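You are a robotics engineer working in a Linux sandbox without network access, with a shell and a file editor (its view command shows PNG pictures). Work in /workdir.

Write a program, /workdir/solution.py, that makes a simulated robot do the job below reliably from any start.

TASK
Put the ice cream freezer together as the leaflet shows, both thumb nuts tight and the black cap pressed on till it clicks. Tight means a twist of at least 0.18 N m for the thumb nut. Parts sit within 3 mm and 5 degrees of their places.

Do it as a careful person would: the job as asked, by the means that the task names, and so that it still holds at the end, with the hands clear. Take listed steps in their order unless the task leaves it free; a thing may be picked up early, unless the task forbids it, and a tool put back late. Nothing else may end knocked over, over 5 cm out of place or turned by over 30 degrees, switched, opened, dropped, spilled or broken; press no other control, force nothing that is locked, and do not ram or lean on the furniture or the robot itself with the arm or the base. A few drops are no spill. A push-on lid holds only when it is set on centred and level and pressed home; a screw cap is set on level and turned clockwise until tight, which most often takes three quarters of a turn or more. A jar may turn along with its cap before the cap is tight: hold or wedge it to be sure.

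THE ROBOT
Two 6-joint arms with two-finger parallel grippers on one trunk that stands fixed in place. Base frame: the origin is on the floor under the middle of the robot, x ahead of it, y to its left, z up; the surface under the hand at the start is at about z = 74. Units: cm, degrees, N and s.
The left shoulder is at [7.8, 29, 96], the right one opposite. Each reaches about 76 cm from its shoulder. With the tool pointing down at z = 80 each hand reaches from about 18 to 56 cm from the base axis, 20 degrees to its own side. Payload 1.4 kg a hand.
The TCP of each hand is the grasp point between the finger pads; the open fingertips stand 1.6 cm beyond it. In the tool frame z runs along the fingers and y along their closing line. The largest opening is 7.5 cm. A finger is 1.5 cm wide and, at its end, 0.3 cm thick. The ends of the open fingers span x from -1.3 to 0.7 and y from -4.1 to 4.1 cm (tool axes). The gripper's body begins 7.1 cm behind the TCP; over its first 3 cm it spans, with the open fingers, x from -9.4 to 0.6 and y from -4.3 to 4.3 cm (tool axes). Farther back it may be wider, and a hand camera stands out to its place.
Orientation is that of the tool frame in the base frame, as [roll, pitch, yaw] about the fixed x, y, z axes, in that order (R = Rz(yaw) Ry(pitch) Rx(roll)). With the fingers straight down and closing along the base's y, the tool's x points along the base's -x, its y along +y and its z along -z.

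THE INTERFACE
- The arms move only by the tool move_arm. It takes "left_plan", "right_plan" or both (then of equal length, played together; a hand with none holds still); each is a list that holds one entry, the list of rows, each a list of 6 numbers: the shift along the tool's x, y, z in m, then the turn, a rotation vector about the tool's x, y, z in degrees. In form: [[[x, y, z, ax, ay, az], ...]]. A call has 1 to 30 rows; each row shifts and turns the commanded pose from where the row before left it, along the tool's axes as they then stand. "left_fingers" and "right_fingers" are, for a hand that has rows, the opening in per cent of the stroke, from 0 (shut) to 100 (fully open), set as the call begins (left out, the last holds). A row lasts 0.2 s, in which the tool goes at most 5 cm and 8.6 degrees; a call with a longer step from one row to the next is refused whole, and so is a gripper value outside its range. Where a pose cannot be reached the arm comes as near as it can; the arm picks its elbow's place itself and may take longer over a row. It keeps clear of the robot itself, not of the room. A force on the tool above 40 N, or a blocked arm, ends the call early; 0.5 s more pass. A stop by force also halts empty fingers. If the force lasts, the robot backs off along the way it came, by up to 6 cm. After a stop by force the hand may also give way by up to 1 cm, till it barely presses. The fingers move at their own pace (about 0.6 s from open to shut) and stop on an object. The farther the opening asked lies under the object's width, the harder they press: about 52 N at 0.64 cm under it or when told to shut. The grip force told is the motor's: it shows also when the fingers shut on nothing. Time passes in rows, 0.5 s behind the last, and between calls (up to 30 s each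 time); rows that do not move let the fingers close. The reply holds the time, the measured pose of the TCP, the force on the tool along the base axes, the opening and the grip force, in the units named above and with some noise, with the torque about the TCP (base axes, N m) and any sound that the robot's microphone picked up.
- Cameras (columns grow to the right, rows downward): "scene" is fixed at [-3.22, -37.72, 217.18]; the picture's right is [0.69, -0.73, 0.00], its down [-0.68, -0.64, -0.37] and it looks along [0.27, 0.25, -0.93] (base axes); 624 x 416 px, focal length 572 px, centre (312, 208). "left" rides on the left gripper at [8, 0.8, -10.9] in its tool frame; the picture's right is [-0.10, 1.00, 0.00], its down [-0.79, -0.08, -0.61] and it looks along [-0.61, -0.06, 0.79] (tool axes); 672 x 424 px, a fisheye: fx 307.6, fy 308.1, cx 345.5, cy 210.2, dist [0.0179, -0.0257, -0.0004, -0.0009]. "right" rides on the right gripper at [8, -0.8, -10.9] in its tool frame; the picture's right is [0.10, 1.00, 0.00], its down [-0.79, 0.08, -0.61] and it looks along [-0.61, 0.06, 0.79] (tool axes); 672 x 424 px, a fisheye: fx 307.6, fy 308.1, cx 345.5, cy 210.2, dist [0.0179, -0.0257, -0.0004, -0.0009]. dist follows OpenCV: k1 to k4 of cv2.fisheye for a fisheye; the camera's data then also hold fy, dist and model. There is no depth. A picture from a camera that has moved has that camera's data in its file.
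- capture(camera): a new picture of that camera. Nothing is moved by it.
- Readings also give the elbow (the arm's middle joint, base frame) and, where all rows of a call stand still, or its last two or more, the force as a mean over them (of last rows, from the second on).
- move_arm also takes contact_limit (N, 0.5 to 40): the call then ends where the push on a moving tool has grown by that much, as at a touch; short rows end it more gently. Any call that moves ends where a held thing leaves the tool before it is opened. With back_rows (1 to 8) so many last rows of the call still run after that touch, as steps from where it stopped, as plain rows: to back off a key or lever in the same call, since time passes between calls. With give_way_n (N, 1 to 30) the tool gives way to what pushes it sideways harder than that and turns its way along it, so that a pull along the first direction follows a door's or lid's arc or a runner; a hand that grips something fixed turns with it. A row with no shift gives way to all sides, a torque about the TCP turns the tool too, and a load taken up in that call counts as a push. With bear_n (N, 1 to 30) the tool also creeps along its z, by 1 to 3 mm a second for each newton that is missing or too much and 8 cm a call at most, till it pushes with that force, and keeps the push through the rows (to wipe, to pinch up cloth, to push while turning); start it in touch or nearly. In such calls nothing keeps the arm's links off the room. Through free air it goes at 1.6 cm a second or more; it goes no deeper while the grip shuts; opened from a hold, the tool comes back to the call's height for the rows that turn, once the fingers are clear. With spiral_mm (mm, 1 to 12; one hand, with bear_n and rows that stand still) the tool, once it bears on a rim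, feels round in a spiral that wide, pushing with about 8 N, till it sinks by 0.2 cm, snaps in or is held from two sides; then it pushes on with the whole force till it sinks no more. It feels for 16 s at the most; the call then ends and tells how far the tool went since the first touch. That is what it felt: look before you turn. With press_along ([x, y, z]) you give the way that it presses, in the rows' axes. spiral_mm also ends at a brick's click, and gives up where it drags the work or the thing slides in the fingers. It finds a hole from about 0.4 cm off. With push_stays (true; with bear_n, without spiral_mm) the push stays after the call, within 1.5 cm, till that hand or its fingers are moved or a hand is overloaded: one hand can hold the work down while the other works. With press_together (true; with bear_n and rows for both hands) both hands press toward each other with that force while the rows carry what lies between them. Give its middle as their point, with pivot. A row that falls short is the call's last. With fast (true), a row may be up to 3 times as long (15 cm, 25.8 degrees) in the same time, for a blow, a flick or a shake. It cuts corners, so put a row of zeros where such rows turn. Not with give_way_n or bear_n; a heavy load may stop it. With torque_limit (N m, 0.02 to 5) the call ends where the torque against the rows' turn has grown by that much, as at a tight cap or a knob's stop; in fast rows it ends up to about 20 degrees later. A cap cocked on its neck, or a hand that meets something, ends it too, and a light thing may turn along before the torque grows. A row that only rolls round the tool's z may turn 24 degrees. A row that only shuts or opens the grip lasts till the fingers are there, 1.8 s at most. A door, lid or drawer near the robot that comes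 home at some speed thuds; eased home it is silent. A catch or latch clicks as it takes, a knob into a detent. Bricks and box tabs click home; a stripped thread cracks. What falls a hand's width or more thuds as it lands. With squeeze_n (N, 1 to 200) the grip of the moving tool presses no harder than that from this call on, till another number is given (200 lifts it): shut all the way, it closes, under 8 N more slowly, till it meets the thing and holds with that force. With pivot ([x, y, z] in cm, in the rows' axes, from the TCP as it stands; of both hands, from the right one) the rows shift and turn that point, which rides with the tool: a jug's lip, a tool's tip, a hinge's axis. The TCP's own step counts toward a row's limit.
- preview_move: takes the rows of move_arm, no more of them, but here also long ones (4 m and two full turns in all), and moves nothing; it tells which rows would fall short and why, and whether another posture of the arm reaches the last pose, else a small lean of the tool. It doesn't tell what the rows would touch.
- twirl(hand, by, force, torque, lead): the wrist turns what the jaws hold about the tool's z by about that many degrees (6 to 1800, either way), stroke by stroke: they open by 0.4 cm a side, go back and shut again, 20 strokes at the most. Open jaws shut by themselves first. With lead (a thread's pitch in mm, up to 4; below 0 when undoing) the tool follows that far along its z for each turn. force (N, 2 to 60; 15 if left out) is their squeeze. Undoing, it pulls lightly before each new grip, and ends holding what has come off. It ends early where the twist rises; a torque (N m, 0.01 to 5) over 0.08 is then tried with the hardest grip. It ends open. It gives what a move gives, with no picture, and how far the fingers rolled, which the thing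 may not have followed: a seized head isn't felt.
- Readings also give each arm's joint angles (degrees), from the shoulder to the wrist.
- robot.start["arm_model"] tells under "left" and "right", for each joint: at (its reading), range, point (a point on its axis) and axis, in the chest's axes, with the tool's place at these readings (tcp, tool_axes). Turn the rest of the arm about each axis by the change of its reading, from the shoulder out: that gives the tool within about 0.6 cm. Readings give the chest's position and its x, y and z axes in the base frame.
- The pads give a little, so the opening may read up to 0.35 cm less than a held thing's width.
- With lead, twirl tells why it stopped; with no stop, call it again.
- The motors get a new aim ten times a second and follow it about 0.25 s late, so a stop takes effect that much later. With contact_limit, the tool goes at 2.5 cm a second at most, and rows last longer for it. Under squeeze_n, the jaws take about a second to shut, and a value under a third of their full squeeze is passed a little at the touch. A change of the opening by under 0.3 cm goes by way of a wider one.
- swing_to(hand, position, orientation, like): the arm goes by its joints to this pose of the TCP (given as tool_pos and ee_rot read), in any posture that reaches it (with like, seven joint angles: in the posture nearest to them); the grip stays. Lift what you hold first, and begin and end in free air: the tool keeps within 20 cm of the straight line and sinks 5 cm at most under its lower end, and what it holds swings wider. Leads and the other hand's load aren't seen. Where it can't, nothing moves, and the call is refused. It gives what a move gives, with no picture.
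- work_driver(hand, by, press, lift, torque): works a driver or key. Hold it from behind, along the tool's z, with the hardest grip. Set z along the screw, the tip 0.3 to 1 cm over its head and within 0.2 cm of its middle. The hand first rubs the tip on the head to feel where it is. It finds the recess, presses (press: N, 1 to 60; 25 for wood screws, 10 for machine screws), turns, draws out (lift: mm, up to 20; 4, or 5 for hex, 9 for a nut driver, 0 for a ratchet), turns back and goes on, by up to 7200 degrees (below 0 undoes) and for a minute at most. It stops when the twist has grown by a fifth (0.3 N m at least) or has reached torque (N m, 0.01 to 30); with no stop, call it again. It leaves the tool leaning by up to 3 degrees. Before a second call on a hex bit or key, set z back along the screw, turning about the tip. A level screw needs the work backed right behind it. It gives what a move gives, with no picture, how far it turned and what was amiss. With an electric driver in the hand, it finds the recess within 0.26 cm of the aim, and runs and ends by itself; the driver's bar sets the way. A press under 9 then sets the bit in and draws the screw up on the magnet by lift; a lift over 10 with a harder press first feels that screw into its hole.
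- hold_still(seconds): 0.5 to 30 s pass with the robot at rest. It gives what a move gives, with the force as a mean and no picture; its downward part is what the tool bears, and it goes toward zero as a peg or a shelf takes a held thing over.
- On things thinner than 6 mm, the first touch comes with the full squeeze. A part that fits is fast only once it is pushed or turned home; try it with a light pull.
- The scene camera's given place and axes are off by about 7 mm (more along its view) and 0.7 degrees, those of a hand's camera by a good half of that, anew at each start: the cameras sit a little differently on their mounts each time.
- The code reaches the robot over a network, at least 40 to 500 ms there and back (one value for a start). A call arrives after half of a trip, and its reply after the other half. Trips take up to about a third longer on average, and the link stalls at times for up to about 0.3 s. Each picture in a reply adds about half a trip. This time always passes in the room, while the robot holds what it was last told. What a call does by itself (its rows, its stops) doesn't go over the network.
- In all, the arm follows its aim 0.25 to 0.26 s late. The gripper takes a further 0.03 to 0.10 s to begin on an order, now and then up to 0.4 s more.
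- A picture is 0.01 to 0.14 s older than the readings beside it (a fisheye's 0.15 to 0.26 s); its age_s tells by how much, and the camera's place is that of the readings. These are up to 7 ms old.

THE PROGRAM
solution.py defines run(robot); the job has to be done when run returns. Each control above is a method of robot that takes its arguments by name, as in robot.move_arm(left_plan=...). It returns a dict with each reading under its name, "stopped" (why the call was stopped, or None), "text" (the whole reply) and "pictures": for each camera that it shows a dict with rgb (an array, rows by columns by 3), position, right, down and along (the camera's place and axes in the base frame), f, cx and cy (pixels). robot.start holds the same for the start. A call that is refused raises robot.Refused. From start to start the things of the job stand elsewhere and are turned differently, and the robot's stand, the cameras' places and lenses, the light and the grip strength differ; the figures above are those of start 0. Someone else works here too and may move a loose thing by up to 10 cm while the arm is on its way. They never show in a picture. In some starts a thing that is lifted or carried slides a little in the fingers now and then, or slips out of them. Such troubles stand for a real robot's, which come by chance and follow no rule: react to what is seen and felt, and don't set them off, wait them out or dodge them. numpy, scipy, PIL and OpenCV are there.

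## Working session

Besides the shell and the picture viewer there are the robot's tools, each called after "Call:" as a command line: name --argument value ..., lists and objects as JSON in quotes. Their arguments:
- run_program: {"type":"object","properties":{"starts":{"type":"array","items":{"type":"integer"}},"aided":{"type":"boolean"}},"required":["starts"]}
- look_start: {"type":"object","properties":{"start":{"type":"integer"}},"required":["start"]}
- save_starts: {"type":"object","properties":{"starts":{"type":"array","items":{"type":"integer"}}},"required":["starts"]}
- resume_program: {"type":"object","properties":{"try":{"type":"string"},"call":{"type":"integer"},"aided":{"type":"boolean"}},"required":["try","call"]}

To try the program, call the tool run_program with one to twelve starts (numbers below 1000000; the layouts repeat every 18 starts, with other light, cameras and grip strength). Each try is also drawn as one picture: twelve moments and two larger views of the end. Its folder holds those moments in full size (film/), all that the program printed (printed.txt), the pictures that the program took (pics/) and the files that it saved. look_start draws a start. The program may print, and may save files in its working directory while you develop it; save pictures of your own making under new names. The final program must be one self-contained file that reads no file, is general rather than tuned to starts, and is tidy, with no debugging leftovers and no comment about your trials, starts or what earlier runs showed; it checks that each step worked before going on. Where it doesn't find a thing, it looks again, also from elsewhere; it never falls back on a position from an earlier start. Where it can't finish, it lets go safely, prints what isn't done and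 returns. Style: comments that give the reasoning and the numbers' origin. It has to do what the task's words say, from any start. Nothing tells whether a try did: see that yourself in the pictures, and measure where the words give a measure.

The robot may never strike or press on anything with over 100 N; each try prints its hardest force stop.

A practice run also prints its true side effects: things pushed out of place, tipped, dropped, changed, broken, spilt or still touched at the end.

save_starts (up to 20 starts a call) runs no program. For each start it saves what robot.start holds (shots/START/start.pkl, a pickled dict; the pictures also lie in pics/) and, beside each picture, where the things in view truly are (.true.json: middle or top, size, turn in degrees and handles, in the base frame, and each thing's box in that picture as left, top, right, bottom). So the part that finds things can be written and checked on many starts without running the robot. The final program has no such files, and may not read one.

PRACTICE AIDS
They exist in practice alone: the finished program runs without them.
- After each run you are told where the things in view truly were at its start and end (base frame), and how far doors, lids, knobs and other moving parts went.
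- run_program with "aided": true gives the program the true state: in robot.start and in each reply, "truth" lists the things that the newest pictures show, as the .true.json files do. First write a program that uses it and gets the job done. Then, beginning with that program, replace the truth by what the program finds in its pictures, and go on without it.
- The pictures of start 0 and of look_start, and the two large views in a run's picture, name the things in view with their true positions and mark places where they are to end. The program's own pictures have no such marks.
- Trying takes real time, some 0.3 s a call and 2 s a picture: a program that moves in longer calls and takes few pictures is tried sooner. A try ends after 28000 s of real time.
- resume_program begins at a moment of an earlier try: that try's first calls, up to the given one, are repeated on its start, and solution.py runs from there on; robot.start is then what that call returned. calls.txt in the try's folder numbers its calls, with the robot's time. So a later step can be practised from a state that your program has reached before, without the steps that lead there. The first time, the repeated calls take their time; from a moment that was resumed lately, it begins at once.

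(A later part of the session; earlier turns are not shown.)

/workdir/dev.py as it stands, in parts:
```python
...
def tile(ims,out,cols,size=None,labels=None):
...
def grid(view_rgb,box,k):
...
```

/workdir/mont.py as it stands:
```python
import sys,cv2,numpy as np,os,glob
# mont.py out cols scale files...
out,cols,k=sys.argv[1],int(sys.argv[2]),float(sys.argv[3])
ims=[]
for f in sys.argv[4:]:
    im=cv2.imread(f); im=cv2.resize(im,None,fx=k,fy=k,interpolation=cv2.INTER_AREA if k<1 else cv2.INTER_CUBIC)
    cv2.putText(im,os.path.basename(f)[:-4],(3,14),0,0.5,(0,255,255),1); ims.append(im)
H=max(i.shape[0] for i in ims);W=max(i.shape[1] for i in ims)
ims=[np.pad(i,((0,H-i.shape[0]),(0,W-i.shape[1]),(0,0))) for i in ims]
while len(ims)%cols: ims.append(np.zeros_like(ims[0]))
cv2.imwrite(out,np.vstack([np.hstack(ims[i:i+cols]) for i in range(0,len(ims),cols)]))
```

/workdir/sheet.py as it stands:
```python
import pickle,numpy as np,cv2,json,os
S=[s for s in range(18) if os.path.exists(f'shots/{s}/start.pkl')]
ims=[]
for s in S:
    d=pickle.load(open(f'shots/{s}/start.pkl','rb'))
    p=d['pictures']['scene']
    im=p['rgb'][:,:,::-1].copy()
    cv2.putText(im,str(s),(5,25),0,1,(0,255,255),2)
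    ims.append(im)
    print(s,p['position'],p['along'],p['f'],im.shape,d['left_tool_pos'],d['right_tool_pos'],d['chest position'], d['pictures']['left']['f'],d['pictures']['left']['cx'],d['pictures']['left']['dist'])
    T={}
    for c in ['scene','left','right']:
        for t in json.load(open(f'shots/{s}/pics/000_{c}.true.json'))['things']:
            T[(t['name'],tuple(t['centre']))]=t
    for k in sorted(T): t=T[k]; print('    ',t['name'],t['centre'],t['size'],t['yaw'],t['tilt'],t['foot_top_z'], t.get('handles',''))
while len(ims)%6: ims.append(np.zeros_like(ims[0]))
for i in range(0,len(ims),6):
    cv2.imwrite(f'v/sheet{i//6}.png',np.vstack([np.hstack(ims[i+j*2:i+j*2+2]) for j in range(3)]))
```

View /workdir/start0/pics/000_scene.png

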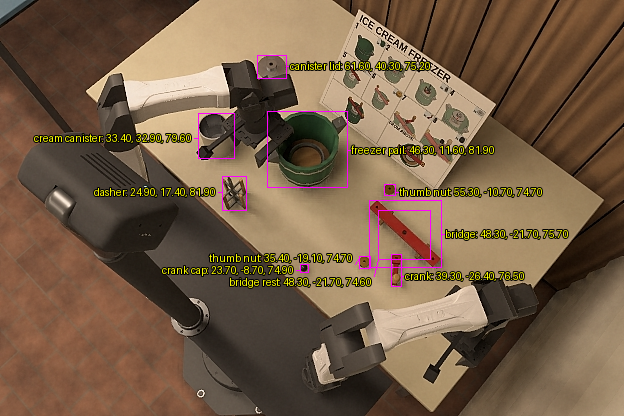

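```bash
cd /workdir && ls runs/004_start2/pics | grep png | tr '\n' ' '; ls runs/003_start0/pics | grep png | tr '\n' ' '; python3 sheet.py | head -220
```

```text
000_left.png 000_right.png 000_scene.png 008_left.png 009_right.png 015_left.png 016_right.png 022_left.png 023_right.png 029_left.png 030_right.png 037_left.png 038_right.png 044_left.png 045_right.png 051_left.png 052_right.png 058_left.png 059_right.png 065_left.png 066_right.png 072_left.png 073_right.png 080_left.png 081_right.png 087_left.png 088_right.png 094_left.png 095_right.png 099_left.png 101_left.png 104_left.png 106_left.png 109_left.png 111_left.png 114_left.png 116_left.png 119_left.png 121_left.png 123_left.png 126_left.png 128_left.png 133_left.png 135_left.png 140_left.png 142_left.png 144_left.png 149_left.png 151_left.png 157_right.png 159_right.png 162_right.png 166_right.png 170_right.png 172_right.png 177_right.png 179_right.png 183_right.png 185_right.png 187_right.png 189_right.png 192_right.png 000_left.png 000_right.png 000_scene.png 002_left.png 004_left.png 006_left.png 009_left.png 011_left.png 014_left.png 016_left.png 019_left.png 021_left.png 025_left.png 031_left.png 033_scene.png 037_right.png 039_right.png 041_right.png 045_right.png 0 [ -3.22 -37.72 217.18] [ 0.2686  0.2535 -0.9293] 571.5 (416, 624, 3) [29.97, 14.48, 100.62] [26.1, -46.16, 100.18] [0.0, -0.01, 95.99] 307.6 345.5 [ 0.0179 -0.0257 -0.0004 -0.0009]
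     bridge [48.3, -21.7, 75.7] [22.6, 3.0, 0.9] -93.0 0 [75.2, 76.1] 
     bridge rest [48.3, -21.7, 74.6] [14.0, 5.0, 1.2] -93.0 0 [74.0, 75.2] 
     canister lid [61.6, 40.3, 75.2] [8.5, 8.5, 2.4] -155.0 0 [74.0, 76.3] 
     crank [39.3, -26.4, 76.5] [8.0, 2.2, 5.0] -144.0 0 [74.0, 79.0] 
     crank cap [23.7, -8.7, 74.9] [1.9, 1.9, 1.8] 112.0 0 [74.0, 75.8] 
     cream canister [33.4, 32.9, 79.6] [8.0, 8.0, 11.2] 140.0 0 [74.0, 85.2] 
     dasher [24.9, 17.4, 81.9] [7.0, 7.0, 15.8] -90.0 0 [74.0, 89.8] 
     freezer pail [46.3, 11.6, 81.9] [22.6, 17.2, 15.9] -19.0 0 [74.0, 89.9] 
     thumb nut [35.4, -19.1, 74.7] [2.8, 2.8, 1.5] 13.0 0 [74.0, 75.5] 
     thumb nut [55.3, -10.7, 74.7] [2.8, 2.8, 1.5] -108.0 0 [74.0, 75.5] 
1 [ 29.03  27.99 184.97] [ 0.1482 -0.0143 -0.9888] 503.3 (416, 624, 3) [33.5, 25.0, 100.6] [26.8, -4.68, 100.67] [-0.01, -0.01, 96.01] 307.6 345.5 [ 0.0179 -0.0257 -0.0004 -0.0009]
     bridge [56.9, -14.3, 75.7] [22.6, 3.0, 0.9] -109.0 0 [75.2, 76.1] 
     bridge rest [56.9, -14.3, 74.6] [14.0, 5.0, 1.2] -109.0 0 [74.0, 75.2] 
     canister lid [30.7, 39.0, 75.2] [8.5, 8.5, 2.4] -178.0 0 [74.0, 76.3] 
     crank [42.9, -13.3, 76.5] [8.0, 2.2, 5.0] -180.0 0 [74.0, 79.0] 
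     crank cap [35.2, -9.0, 74.9] [1.9, 1.9, 1.8] -79.0 0 [74.0, 75.8] 
     cream canister [43.2, 38.7, 79.6] [8.0, 8.0, 11.2] 37.0 0 [74.0, 85.2] 
     dasher [47.9, 55.4, 81.9] [7.0, 7.0, 15.8] 158.0 0 [74.0, 89.8] 
     freezer pail [49.4, 15.7, 81.9] [22.6, 17.2, 15.9] -102.0 0 [74.0, 89.9] 
     thumb nut [35.4, -2.5, 74.7] [2.8, 2.8, 1.5] 1.0 0 [74.0, 75.5] 
     thumb nut [65.7, 12.3, 74.7] [2.8, 2.8, 1.5] 66.0 0 [74.0, 75.5] 
2 [ 16.84  28.24 184.27] [ 0.2442 -0.1787 -0.9531] 558.9 (416, 624, 3) [29.23, 16.02, 100.62] [30.49, -13.46, 100.6] [-0.01, 0.01, 96.0] 307.6 345.5 [ 0.0179 -0.0257 -0.0004 -0.0009]
     bridge [50.8, -18.1, 75.7] [22.6, 3.0, 0.9] -92.0 0 [75.2, 76.1] 
     bridge rest [50.8, -18.1, 74.6] [14.0, 5.0, 1.2] -92.0 0 [74.0, 75.2] 
     canister lid [45.0, 51.9, 75.2] [8.5, 8.5, 2.4] -102.0 0 [74.0, 76.3] 
     crank [59.0, -6.1, 76.5] [8.0, 2.2, 5.0] 59.0 0 [74.0, 79.0] 
     crank cap [43.7, -20.4, 74.9] [1.9, 1.9, 1.8] -126.0 0 [74.0, 75.8] 
     cream canister [48.0, 35.3, 79.6] [8.0, 8.0, 11.2] -105.0 0 [74.0, 85.2] 
     dasher [34.2, 34.9, 81.9] [7.0, 7.0, 15.8] -85.0 0 [74.0, 89.8] 
     freezer pail [45.0, 15.7, 81.9] [22.6, 17.2, 15.9] 29.0 0 [74.0, 89.9] 
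     thumb nut [35.9, -1.3, 74.7] [2.8, 2.8, 1.5] -130.0 0 [74.0, 75.5] 
     thumb nut [43.0, -13.9, 74.7] [2.8, 2.8, 1.5] 65.0 0 [74.0, 75.5] 
3 [  5.48   8.75 180.42] [ 0.3709 -0.0433 -0.9277] 571.5 (416, 624, 3) [30.51, 39.33, 100.52] [29.95, -25.63, 100.58] [0.01, -0.01, 95.99] 307.6 345.5 [ 0.0179 -0.0257 -0.0004 -0.0009]
     bridge [35.6, -30.2, 75.7] [22.6, 3.0, 0.9] -111.0 0 [75.2, 76.1] 
     bridge rest [35.6, -30.2, 74.6] [14.0, 5.0, 1.2] -111.0 0 [74.0, 75.2] 
     canister lid [38.4, 35.2, 75.2] [8.5, 8.5, 2.4] -92.0 0 [74.0, 76.3] 
     crank [24.2, -8.9, 76.5] [8.0, 2.2, 5.0] -97.0 0 [74.0, 79.0] 
     crank cap [23.5, -24.9, 74.9] [1.9, 1.9, 1.8] -177.0 0 [74.0, 75.8] 
     cream canister [56.1, 28.6, 79.6] [8.0, 8.0, 11.2] -137.0 0 [74.0, 85.2] 
     dasher [23.8, 7.9, 81.9] [7.0, 7.0, 15.8] -62.0 0 [74.0, 89.8] 
     freezer pail [43.9, 1.1, 81.9] [22.6, 17.2, 15.9] -94.0 0 [74.0, 89.9] 
     thumb nut [30.9, -7.7, 74.7] [2.8, 2.8, 1.5] 133.0 0 [74.0, 75.5] 
     thumb nut [54.6, -28.7, 74.7] [2.8, 2.8, 1.5] -109.0 0 [74.0, 75.5] 
4 [ 19.4   18.21 187.01] [ 0.2019 -0.0189 -0.9792] 492.2 (416, 624, 3) [31.48, 24.05, 100.64] [26.97, -4.78, 100.58] [0.0, -0.02, 96.0] 307.6 345.5 [ 0.0179 -0.0257 -0.0004 -0.0009]
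     bridge [49.1, -19.7, 75.7] [22.6, 3.0, 0.9] -71.0 0 [75.2, 76.1] 
     bridge rest [49.1, -19.7, 74.6] [14.0, 5.0, 1.2] -71.0 0 [74.0, 75.2] 
     canister lid [54.0, 43.6, 75.2] [8.5, 8.5, 2.4] -137.0 0 [74.0, 76.3] 
     crank [62.0, -4.2, 76.5] [8.0, 2.2, 5.0] 85.0 0 [74.0, 79.0] 
     crank cap [51.3, -5.5, 74.9] [1.9, 1.9, 1.8] -44.0 0 [74.0, 75.8] 
     cream canister [62.2, 25.8, 79.6] [8.0, 8.0, 11.2] 9.0 0 [74.0, 85.2] 
     dasher [37.3, 48.8, 81.9] [7.0, 7.0, 15.8] -97.0 0 [74.0, 89.8] 
     freezer pail [45.2, 12.6, 81.9] [22.6, 17.2, 15.9] -96.0 0 [74.0, 89.9] 
     thumb nut [31.7, 12.3, 74.7] [2.8, 2.8, 1.5] 76.0 0 [74.0, 75.5] 
     thumb nut [63.9, 6.7, 74.7] [2.8, 2.8, 1.5] -72.0 0 [74.0, 75.5] 
5 [-2.0000e-02  3.0520e+01  2.1277e+02] [ 0.3196 -0.091  -0.9432] 571.5 (416, 624, 3) [27.42, 28.51, 100.54] [27.19, -1.24, 100.59] [0.0, -0.01, 96.0] 307.6 345.5 [ 0.0179 -0.0257 -0.0004 -0.0009]
     bridge [56.1, -7.3, 75.7] [22.6, 3.0, 0.9] -66.0 0 [75.2, 76.1] 
     bridge rest [56.1, -7.3, 74.6] [14.0, 5.0, 1.2] -66.0 0 [74.0, 75.2] 
     canister lid [60.4, 50.5, 75.2] [8.5, 8.5, 2.4] -71.0 0 [74.0, 76.3] 
     crank [35.7, -19.4, 76.5] [8.0, 2.2, 5.0] -166.0 0 [74.0, 79.0] 
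     crank cap [50.8, 11.3, 74.9] [1.9, 1.9, 1.8] -147.0 0 [74.0, 75.8] 
     cream canister [31.2, 49.9, 79.6] [8.0, 8.0, 11.2] -49.0 0 [74.0, 85.2] 
     dasher [59.1, 29.8, 81.9] [7.0, 7.0, 15.8] -83.0 0 [74.0, 89.8] 
     freezer pail [36.7, 27.0, 81.9] [22.6, 17.2, 15.9] -168.0 0 [74.0, 89.9] 
     thumb nut [34.6, 6.9, 74.7] [2.8, 2.8, 1.5] 133.0 0 [74.0, 75.5] 
     thumb nut [35.4, 1.6, 74.7] [2.8, 2.8, 1.5] -174.0 0 [74.0, 75.5] 
6 [ 14.51  25.96 179.29] [ 0.2131 -0.2008 -0.9562] 435.5 (416, 624, 3) [34.3, 25.75, 100.49] [26.07, -8.43, 100.51] [0.02, -0.01, 96.0] 307.6 345.5 [ 0.0179 -0.0257 -0.0004 -0.0009]
     bridge [54.7, -17.1, 75.7] [22.6, 3.0, 0.9] -91.0 0 [75.2, 76.1] 
     bridge rest [54.7, -17.1, 74.6] [14.0, 5.0, 1.2] -91.0 0 [74.0, 75.2] 
     canister lid [29.3, 43.4, 75.2] [8.5, 8.5, 2.4] 89.0 0 [74.0, 76.3] 
     crank [33.3, 0.8, 76.5] [8.0, 2.2, 5.0] -3.0 0 [74.0, 79.0] 
     crank cap [27.3, 13.6, 74.9] [1.9, 1.9, 1.8] 55.0 0 [74.0, 75.8] 
     cream canister [45.6, 38.3, 79.6] [8.0, 8.0, 11.2] -39.0 0 [74.0, 85.2] 
     dasher [57.1, 16.8, 81.9] [7.0, 7.0, 15.8] 116.0 0 [74.0, 89.8] 
     freezer pail [40.7, 18.0, 81.9] [22.6, 17.2, 15.9] -86.0 0 [74.0, 89.9] 
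     thumb nut [24.8, -25.8, 74.7] [2.8, 2.8, 1.5] -34.0 0 [74.0, 75.5] 
     thumb nut [36.8, -7.8, 74.7] [2.8, 2.8, 1.5] 104.0 0 [74.0, 75.5] 
7 [ -5.59 -65.57 124.4 ] [ 0.6546  0.6306 -0.4169] 571.5 (416, 624, 3) [30.69, 13.22, 100.65] [28.46, -16.89, 100.54] [0.0, -0.01, 96.0] 307.6 345.5 [ 0.0179 -0.0257 -0.0004 -0.0009]
     bridge [62.6, -23.2, 75.7] [22.6, 3.0, 0.9] -90.0 0 [75.2, 76.1] 
     bridge rest [62.6, -23.2, 74.6] [14.0, 5.0, 1.2] -90.0 0 [74.0, 75.2] 
     canister lid [48.8, 40.5, 75.2] [8.5, 8.5, 2.4] 118.0 0 [74.0, 76.3] 
     crank [38.1, -21.8, 76.5] [8.0, 2.2, 5.0] -51.0 0 [74.0, 79.0] 
     crank cap [51.7, -17.2, 74.9] [1.9, 1.9, 1.8] 0.0 0 [74.0, 75.8] 
     cream canister [63.6, 7.0, 79.6] [8.0, 8.0, 11.2] 114.0 0 [74.0, 85.2] 
     dasher [48.7, 24.8, 81.9] [7.0, 7.0, 15.8] -115.0 0 [74.0, 89.8] 
     freezer pail [44.2, 2.5, 81.9] [22.6, 17.2, 15.9] 3.0 0 [74.0, 89.9] 
     thumb nut [53.9, -39.8, 74.7] [2.8, 2.8, 1.5] -168.0 0 [74.0, 75.5] 
     thumb nut [54.9, -11.3, 74.7] [2.8, 2.8, 1.5] -150.0 0 [74.0, 75.5] 
8 [ 22.62 -21.52 186.82] [ 0.215   0.3346 -0.9175] 519.1 (416, 624, 3) [31.22, 24.29, 100.6] [29.1, -41.46, 99.88] [0.02, 0.01, 95.99] 307.6 345.5 [ 0.0179 -0.0257 -0.0004 -0.0009]
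     bridge [55.8, -14.5, 75.7] [22.6, 3.0, 0.9] -80.0 0 [75.2, 76.1] 
     canister lid [32.2, 52.2, 75.2] [8.5, 8.5, 2.4] 20.0 0 [74.0, 76.3] 
     crank [30.1, 12.4, 76.5] [8.0, 2.2, 5.0] -65.0 0 [74.0, 79.0] 
     crank cap [37.3, -1.5, 74.9] [1.9, 1.9, 1.8] 176.0 0 [74.0, 75.8] 
     cream canister [54.3, 52.6, 79.6] [8.0, 8.0, 11.2] 144.0 0 [74.0, 85.2] 
     dasher [31.6, 33.9, 81.9] [7.0, 7.0, 15.8] 99.0 0 [74.0, 89.8] 
     freezer pail [53.6, 18.9, 81.9] [22.6, 17.2, 15.9] 135.0 0 [74.0, 89.9] 
     thumb nut [35.9, 2.9, 74.7] [2.8, 2.8, 1.5] -105.0 0 [74.0, 75.5] 
     thumb nut [46.5, 0.4, 74.7] [2.8, 2.8, 1.5] 112.0 0 [74.0, 75.5] 
9 [ 22.25   7.74 189.33] [ 0.182   0.032  -0.9828] 510.7 (416, 624, 3) [28.48, 26.77, 100.55] [39.76, -29.73, 88.42] [-0.0, -0.01, 96.01] 307.6 345.5 [ 0.0179 -0.0257 -0.0004 -0.0009]
     bridge [51.6, -12.4, 75.7] [22.6, 3.0, 0.9] -102.0 0 [75.2, 76.1] 
     bridge rest [51.6, -12.4, 74.6] [14.0, 5.0, 1.2] -102.0 0 [74.0, 75.2] 
     canister lid [57.3, 56.1, 75.2] [8.5, 8.5, 2.4] 0.0 0 [74.0, 76.3] 
     crank [36.0, -5.0, 76.5] [8.0, 2.2, 5.0] 161.0 0 [74.0, 79.0] 
     crank cap [56.0, 2.9, 74.9] [1.9, 1.9, 1.8] -41.0 0 [74.0, 75.8] 
     cream canister [62.8, 15.3, 79.6] [8.0, 8.0, 11.2] -173.0 0 [74.0, 85.2] 
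     dasher [26.4, 40.7, 81.9] [7.0, 7.0, 15.8] -100.0 0 [74.0, 89.8] 
     freezer pail [39.3, 22.2, 81.9] [22.6, 17.2, 15.9] -179.0 0 [74.0, 89.9] 
     thumb nut [34.8, 9.5, 74.7] [2.8, 2.8, 1.5] -165.0 0 [74.0, 75.5] 
     thumb nut [40.5, 4.0, 74.7] [2.8, 2.8, 1.5] 165.0 0 [74.0, 75.5] 
10 [  5.96  45.43 166.8 ] [ 0.3727 -0.3269 -0.8685] 436.9 (416, 624, 3) [23.74, 49.08, 100.47] [25.81, -9.23, 100.6] [-0.01, 0.01, 96.0] 307.6 345.5 [ 0.0179 -0.0257 -0.0004 -0.0009]
     bridge [52.5, -18.0, 75.7] [22.6, 3.0, 0.9] -91.0 0 [75.2, 76.1] 
     bridge rest [52.5, -18.0, 74.6] [14.0, 5.0, 1.2] -91.0 0 [74.0, 75.2] 
     canister lid [29.2, 41.4, 75.2] [8.5, 8.5, 2.4] 178.0 0 [74.0, 76.3] 
     crank [62.5, -5.0, 76.5] [8.0, 2.2, 5.0] 55.0 0 [74.0, 79.0] 
     crank cap [31.4, -0.1, 74.9] [1.9, 1.9, 1.8] -146.0 0 [74.0, 75.8] 
     cream canister [63.4, 44.2, 79.6] [8.0, 8.0, 11.2] 176.0 0 [74.0, 85.2] 
     dasher [50.7, 40.9, 81.9] [7.0, 7.0, 15.8] -10.0 0 [74.0, 89.8] 
     freezer pail [43.9, 15.0, 81.9] [22.6, 17.2, 15.9] -177.0 0 [74.0, 89.9] 
     thumb nut [33.9, -26.0, 74.7] [2.8, 2.8, 1.5] -35.0 0 [74.0, 75.5] 
     thumb nut [45.9, -13.4, 74.7] [2.8, 2.8, 1.5] -44.0 0 [74.0, 75.5] 
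11 [ 24.68   9.39 188.36] [ 0.1482 -0.0588 -0.9872] 428.5 (416, 624, 3) [30.76, 24.94, 100.57] [29.33, -41.61, 100.25] [0.0, -0.01, 96.01] 307.6 345.5 [ 0.0179 -0.0257 -0.0004 -0.0009]
     bridge [55.8, -8.6, 75.7] [22.6, 3.0, 0.9] -90.0 0 [75.2, 76.1] 
     canister lid [57.6, 47.5, 75.2] [8.5, 8.5, 2.4] 124.0 0 [74.0, 76.3] 
     crank [45.8, 2.6, 76.5] [8.0, 2.2, 5.0] -12.0 0 [74.0, 79.0] 
     crank cap [46.8, -5.3, 74.9] [1.9, 1.9, 1.8] -154.0 0 [74.0, 75.8] 
     cream canister [69.1, 21.7, 79.6] [8.0, 8.0, 11.2] -163.0 0 [74.0, 85.2] 
     dasher [44.4, 45.9, 81.9] [7.0, 7.0, 15.8] -25.0 0 [74.0, 89.8] 
     freezer pail [44.1, 21.6, 81.9] [22.6, 17.2, 15.9] 78.0 0 [74.0, 89.9] 
     thumb nut [36.6, -14.8, 74.7] [2.8, 2.8, 1.5] -136.0 0 [74.0, 75.5] 
     thumb nut [69.5, 11.7, 74.7] [2.8, 2.8, 1.5] -113.0 0 [74.0, 75.5] 
12 [  1.91  20.31 179.38] [ 0.3097 -0.1613 -0.9371] 445.0 (416, 624, 3) [28.3, 42.89, 100.3] [28.4, -17.56, 100.55] [0.0, 0.01, 96.0] 307.6 345.5 [ 0.0179 -0.0257 -0.0004 -0.0009]
     bridge [42.4, -25.3, 75.7] [22.6, 3.0, 0.9] -78.0 0 [75.2, 76.1] 
     bridge rest [42.4, -25.3, 74.6] [14.0, 5.0, 1.2] -78.0 0 [74.0, 75.2] 
     canister lid [42.1, 43.6, 75.2] [8.5, 8.5, 2.4] -32.0 0 [74.0, 76.3] 
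     crank [31.8, 4.7, 76.5] [8.0, 2.2, 5.0] 124.0 0 [74.0, 79.0] 
     crank cap [32.0, -26.7, 74.9] [1.9, 1.9, 1.8] -7.0 0 [74.0, 75.8] 
     cream canister [41.8, 31.2, 79.6] [8.0, 8.0, 11.2] -95.0 0 [74.0, 85.2] 
     dasher [28.0, 19.8, 81.9] [7.0, 7.0, 15.8] -132.0 0 [74.0, 89.8] 
     freezer pail [47.2, 7.8, 81.9] [22.6, 17.2, 15.9] 92.0 0 [74.0, 89.9] 
     thumb nut [26.3, -18.4, 74.7] [2.8, 2.8, 1.5] 45.0 0 [74.0, 75.5] 
     thumb nut [54.7, -7.5, 74.7] [2.8, 2.8, 1.5] -172.0 0 [74.0, 75.5] 
13 [ 30.15  12.07 187.11] [ 0.0746 -0.1725 -0.9822] 331.1 (416, 624, 3) [25.42, 47.03, 100.4] [26.92, -45.24, 100.26] [-0.0, -0.01, 96.01] 307.6 345.5 [ 0.0179 -0.0257 -0.0004 -0.0009]
     bridge [63.3, -23.0, 75.7] [22.6, 3.0, 0.9] -96.0 0 [75.2, 76.1] 
     canister lid [57.6, 30.4, 75.2] [8.5, 8.5, 2.4] 8.0 0 [74.0, 76.3] 
     crank [50.7, -18.1, 76.5] [8.0, 2.2, 5.0] 44.0 0 [74.0, 79.0] 
     crank cap [45.9, -11.9, 74.9] [1.9, 1.9, 1.8] -102.0 0 [74.0, 75.8] 
     cream canister [41.0, 42.2, 79.6] [8.0, 8.0, 11.2] 99.0 0 [74.0, 85.2] 
     dasher [43.9, 26.3, 81.9] [7.0, 7.0, 15.8] -177.0 0 [74.0, 89.8] 
     freezer pail [55.9, 6.4, 81.9] [22.6, 17.2, 15.9] 74.0 0 [74.0, 89.9] 
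     thumb nut [39.3, 9.8, 74.7] [2.8, 2.8, 1.5] -120.0 0 [74.0, 75.5] 
     thumb nut [40.7, -0.9, 74.7] [2.8, 2.8, 1.5] -131.0 0 [74.0, 75.5] 
14 [-15.41  83.24 127.18] [ 0.6193 -0.6668 -0.4145] 556.4 (416, 624, 3) [32.48, 22.63, 100.63] [27.84, -44.18, 100.28] [0.01, 0.0, 95.99] 307.6 345.5 [ 0.0179 -0.0257 -0.0004 -0.0009]
     bridge [53.8, -17.2, 75.7] [22.6, 3.0, 0.9] -108.0 0 [75.2, 76.1] 
     canister lid [54.3, 57.0, 75.2] [8.5, 8.5, 2.4] -35.0 0 [74.0, 76.3] 
     crank [72.5, -18.1, 76.5] [8.0, 2.2, 5.0] -50.0 0 [74.0, 79.0] 
     crank cap [43.6, -20.2, 74.9] [1.9, 1.9, 1.8] 80.0 0 [74.0, 75.8] 
     cream canister [50.9, 43.2, 79.6] [8.0, 8.0, 11.2] -2.0 0 [74.0, 85.2] 
     dasher [39.7, 2.2, 81.9] [7.0, 7.0, 15.8] 47.0 0 [74.0, 89.8] 
     freezer pail [53.5, 20.3, 81.9] [22.6, 17.2, 15.9] -91.0 0 [74.0, 89.9] 
     thumb nut [34.3, -16.4, 74.7] [2.8, 2.8, 1.5] -17.0 0 [74.0, 75.5] 
     thumb nut [37.6, 23.6, 74.7] [2.8, 2.8, 1.5] 22.0 0 [74.0, 75.5] 
16 [ 14.29 103.38 187.11] [ 0.1972 -0.5685 -0.7987] 571.5 (416, 624, 3) [32.64, 22.36, 100.54] [26.89, -4.37, 100.54] [-0.0, -0.01, 95.99] 307.6 345.5 [ 0.0179 -0.0257 -0.0004 -0.0009]
     bridge [47.3, -11.3, 75.7] [22.6, 3.0, 0.9] -111.0 0 [75.2, 76.1] 
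     bridge rest [47.3, -11.3, 74.6] [14.0, 5.0, 1.2] -111.0 0 [74.0, 75.2] 
     canister lid [46.8, 56.6, 75.2] [8.5, 8.5, 2.4] -91.0 0 [74.0, 76.3] 
     crank [49.9, 2.8, 76.5] [8.0, 2.2, 5.0] 180.0 0 [74.0, 79.0] 
     crank cap [38.8, -14.9, 74.9] [1.9, 1.9, 1.8] 89.0 0 [74.0, 75.8] 
     cream canister [55.6, 38.7, 79.6] [8.0, 8.0, 11.2] -4.0 0 [74.0, 85.2] 
     dasher [31.4, 38.1, 81.9] [7.0, 7.0, 15.8] 99.0 0 [74.0, 89.8] 
     freezer pail [37.9, 18.1, 81.9] [22.6, 17.2, 15.9] -98.0 0 [74.0, 89.9] 
     thumb nut [23.6, 6.0, 74.7] [2.8, 2.8, 1.5] -153.0 0 [74.0, 75.5] 
     thumb nut [55.3, 14.3, 74.7] [2.8, 2.8, 1.5] 107.0 0 [74.0, 75.5] 
17 [  8.45  27.51 183.88] [ 0.3334 -0.2008 -0.9212] 547.5 (416, 624, 3) [30.17, 14.7, 100.6] [30.71, -13.29, 100.58] [0.0, 0.0, 96.0] 307.6 345.5 [ 0.0179 -0.0257 -0.0004 -0.0009]
     bridge [56.2, -22.8, 75.7] [22.6, 3.0, 0.9] -96.0 0 [75.2, 76.1] 
     bridge rest [56.2, -22.8, 74.6] [14.0, 5.0, 1.2] -96.0 0 [74.0, 75.2] 
     canister lid [46.3, 42.8, 75.2] [8.5, 8.5, 2.4] -171.0 0 [74.0, 76.3] 
     crank [38.0, -27.6, 76.5] [8.0, 2.2, 5.0] -44.0 0 [74.0, 79.0] 
     crank cap [38.1, -18.8, 74.9] [1.9, 1.9, 1.8] 160.0 0 [74.0, 75.8] 
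     cream canister [49.8, 25.9, 79.6] [8.0, 8.0, 11.2] 105.0 0 [74.0, 85.2] 
     dasher [34.9, 21.1, 81.9] [7.0, 7.0, 15.8] 70.0 0 [74.0, 89.8] 
     freezer pail [46.5, 2.3, 81.9] [22.6, 17.2, 15.9] -91.0 0 [74.0, 89.9] 
     thumb nut [31.8, 0.9, 74.7] [2.8, 2.8, 1.5] 167.0 0 [74.0, 75.5] 
     thumb nut [31.9, 7.9, 74.7] [2.8, 2.8, 1.5] -10.0 0 [74.0, 75.5] 
```

```bash
cd /workdir && P=runs/004_start2/pics; python3 mont.py v/a.png 3 1 $P/133_left.png $P/135_left.png $P/140_left.png $P/142_left.png $P/144_left.png $P/149_left.png $P/151_left.png $P/157_right.png $P/159_right.png; python3 mont.py v/b.png 3 1 $P/162_right.png $P/166_right.png $P/170_right.png $P/172_right.png $P/177_right.png $P/179_right.png $P/101_left.png $P/106_left.png $P/008_left.png
```

```text
(no output)
```

View /workdir/v/a.png

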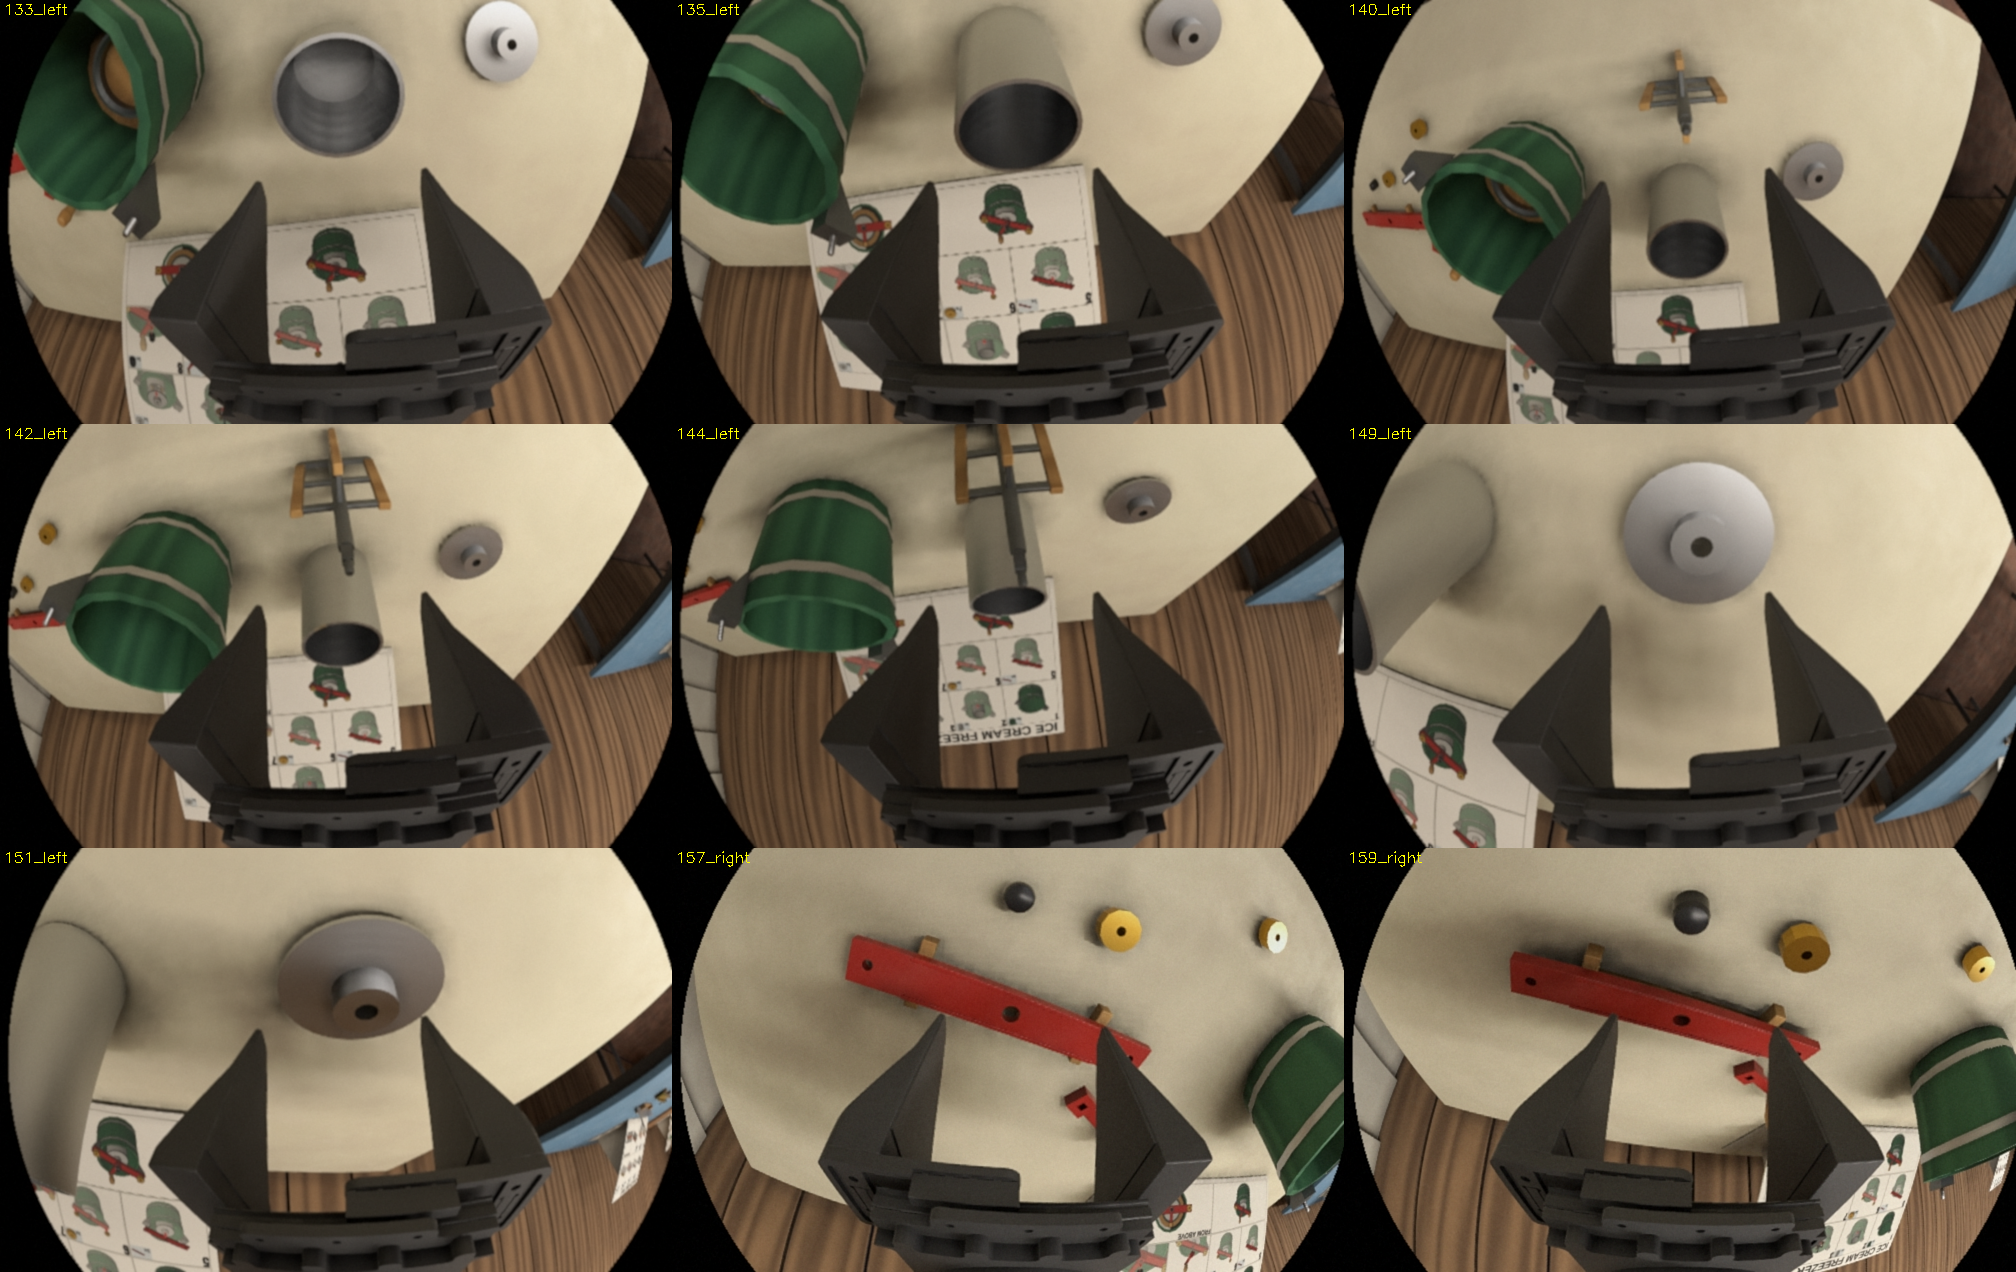

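View /workdir/v/b.png

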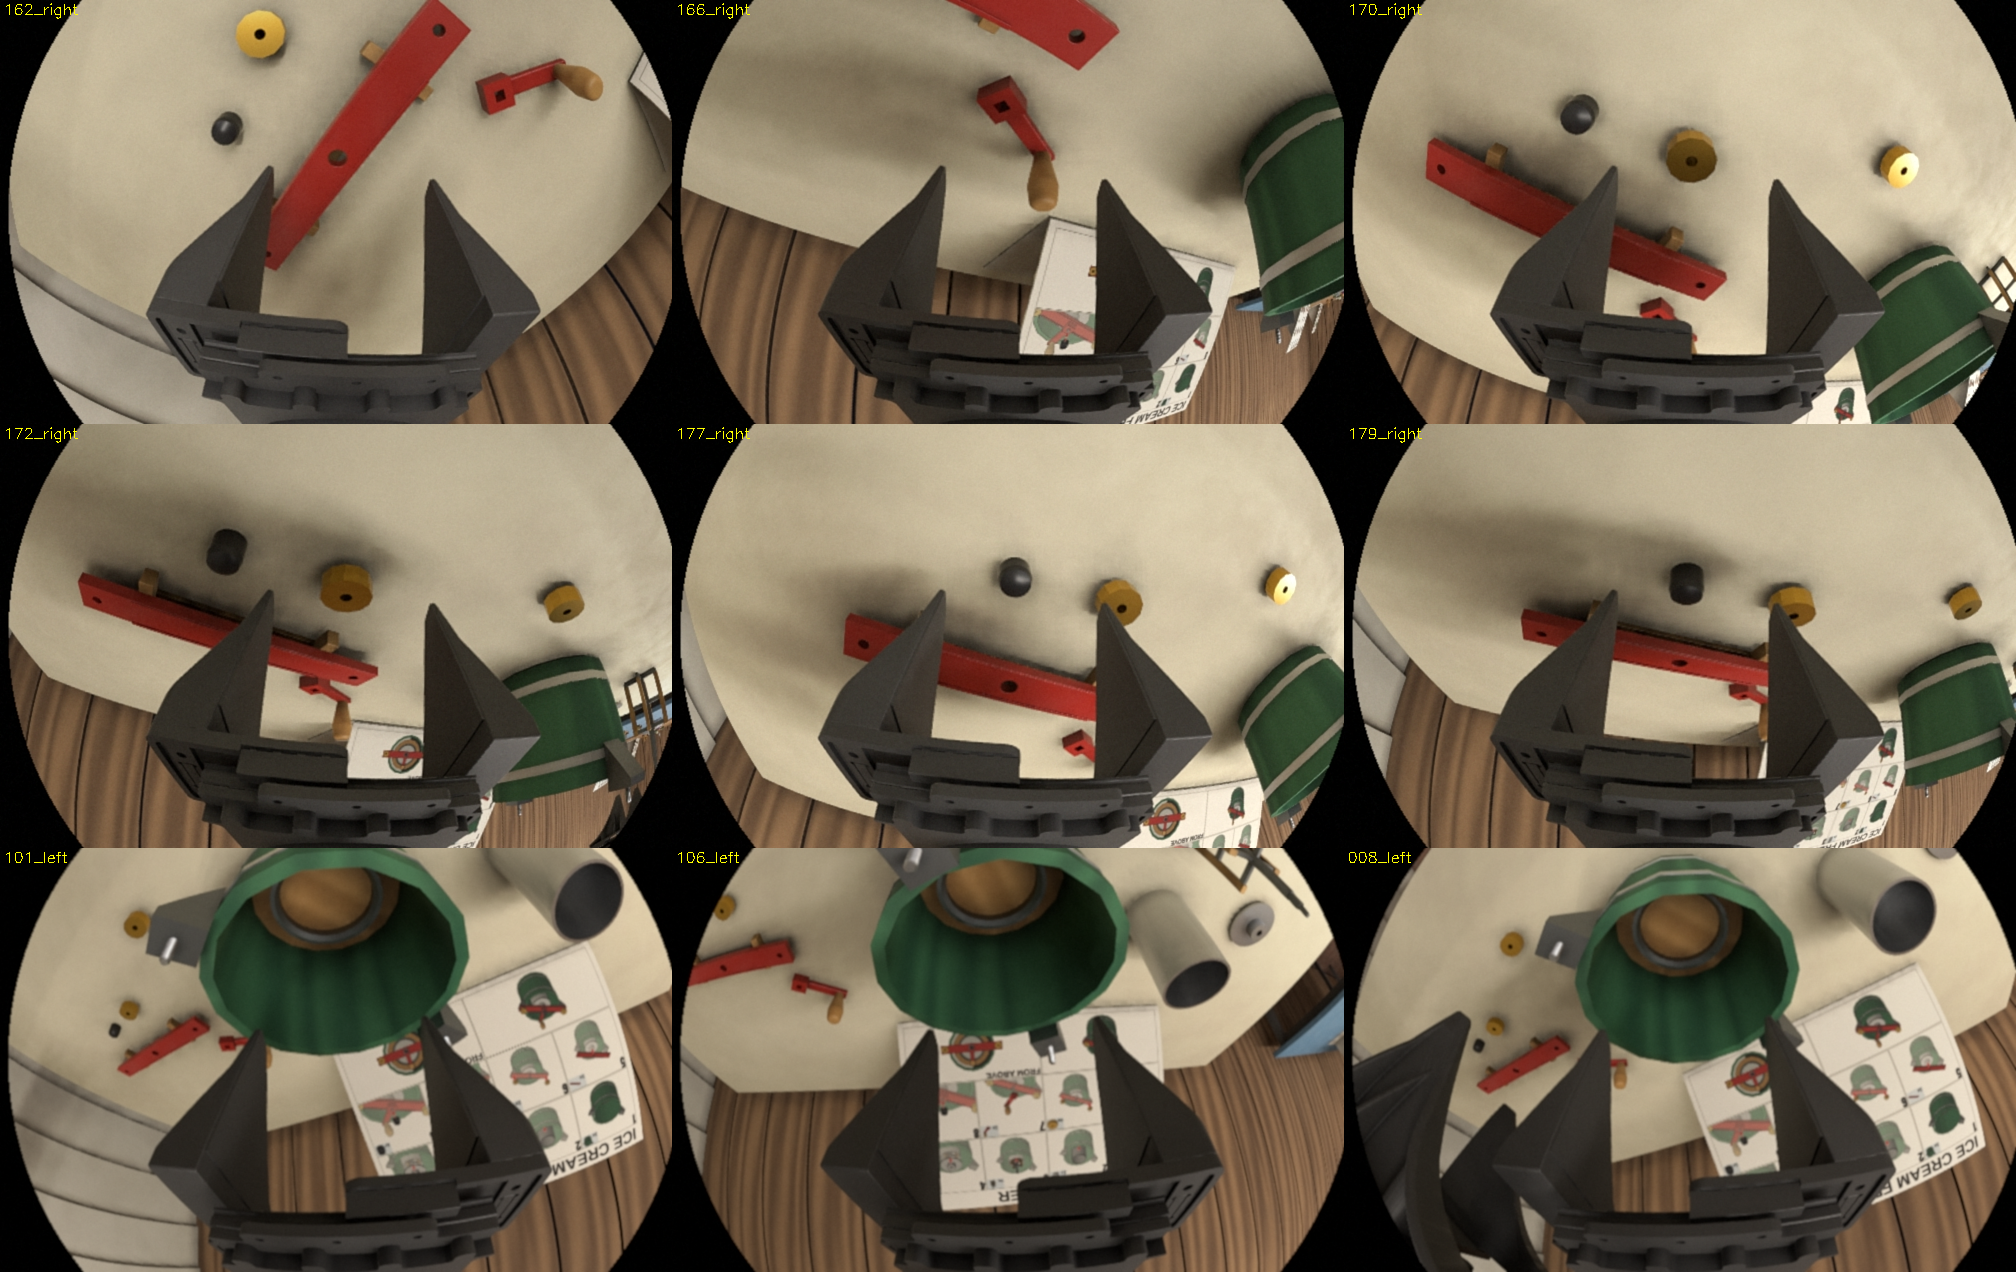

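```bash
cd /workdir && cat > t6.py <<'E'
from dev import *
import cv2,numpy as np
P='runs/004_start2/pics/'
def g(f,box,k): return grid(cv2.imread(P+f+'.png')[:,:,::-1],box,k)
tile([g('142_left',(270,0,410,165),4),g('144_left',(260,0,410,175),4),g('140_left',(280,30,400,160),5),g('162_right',(465,40,615,130),4),g('166_right',(290,65,400,220),4),g('151_left',(270,55,455,200),3)],'v/a.png',3)
E
python3 t6.py; python3 mont.py v/b.png 4 0.7 runs/003_start0/pics/0{02,04,06,09,11,14,16,19,21,25,31}_left.png runs/003_start0/pics/0{37,39,41,45}_right.png
```

```text
(no output)
```

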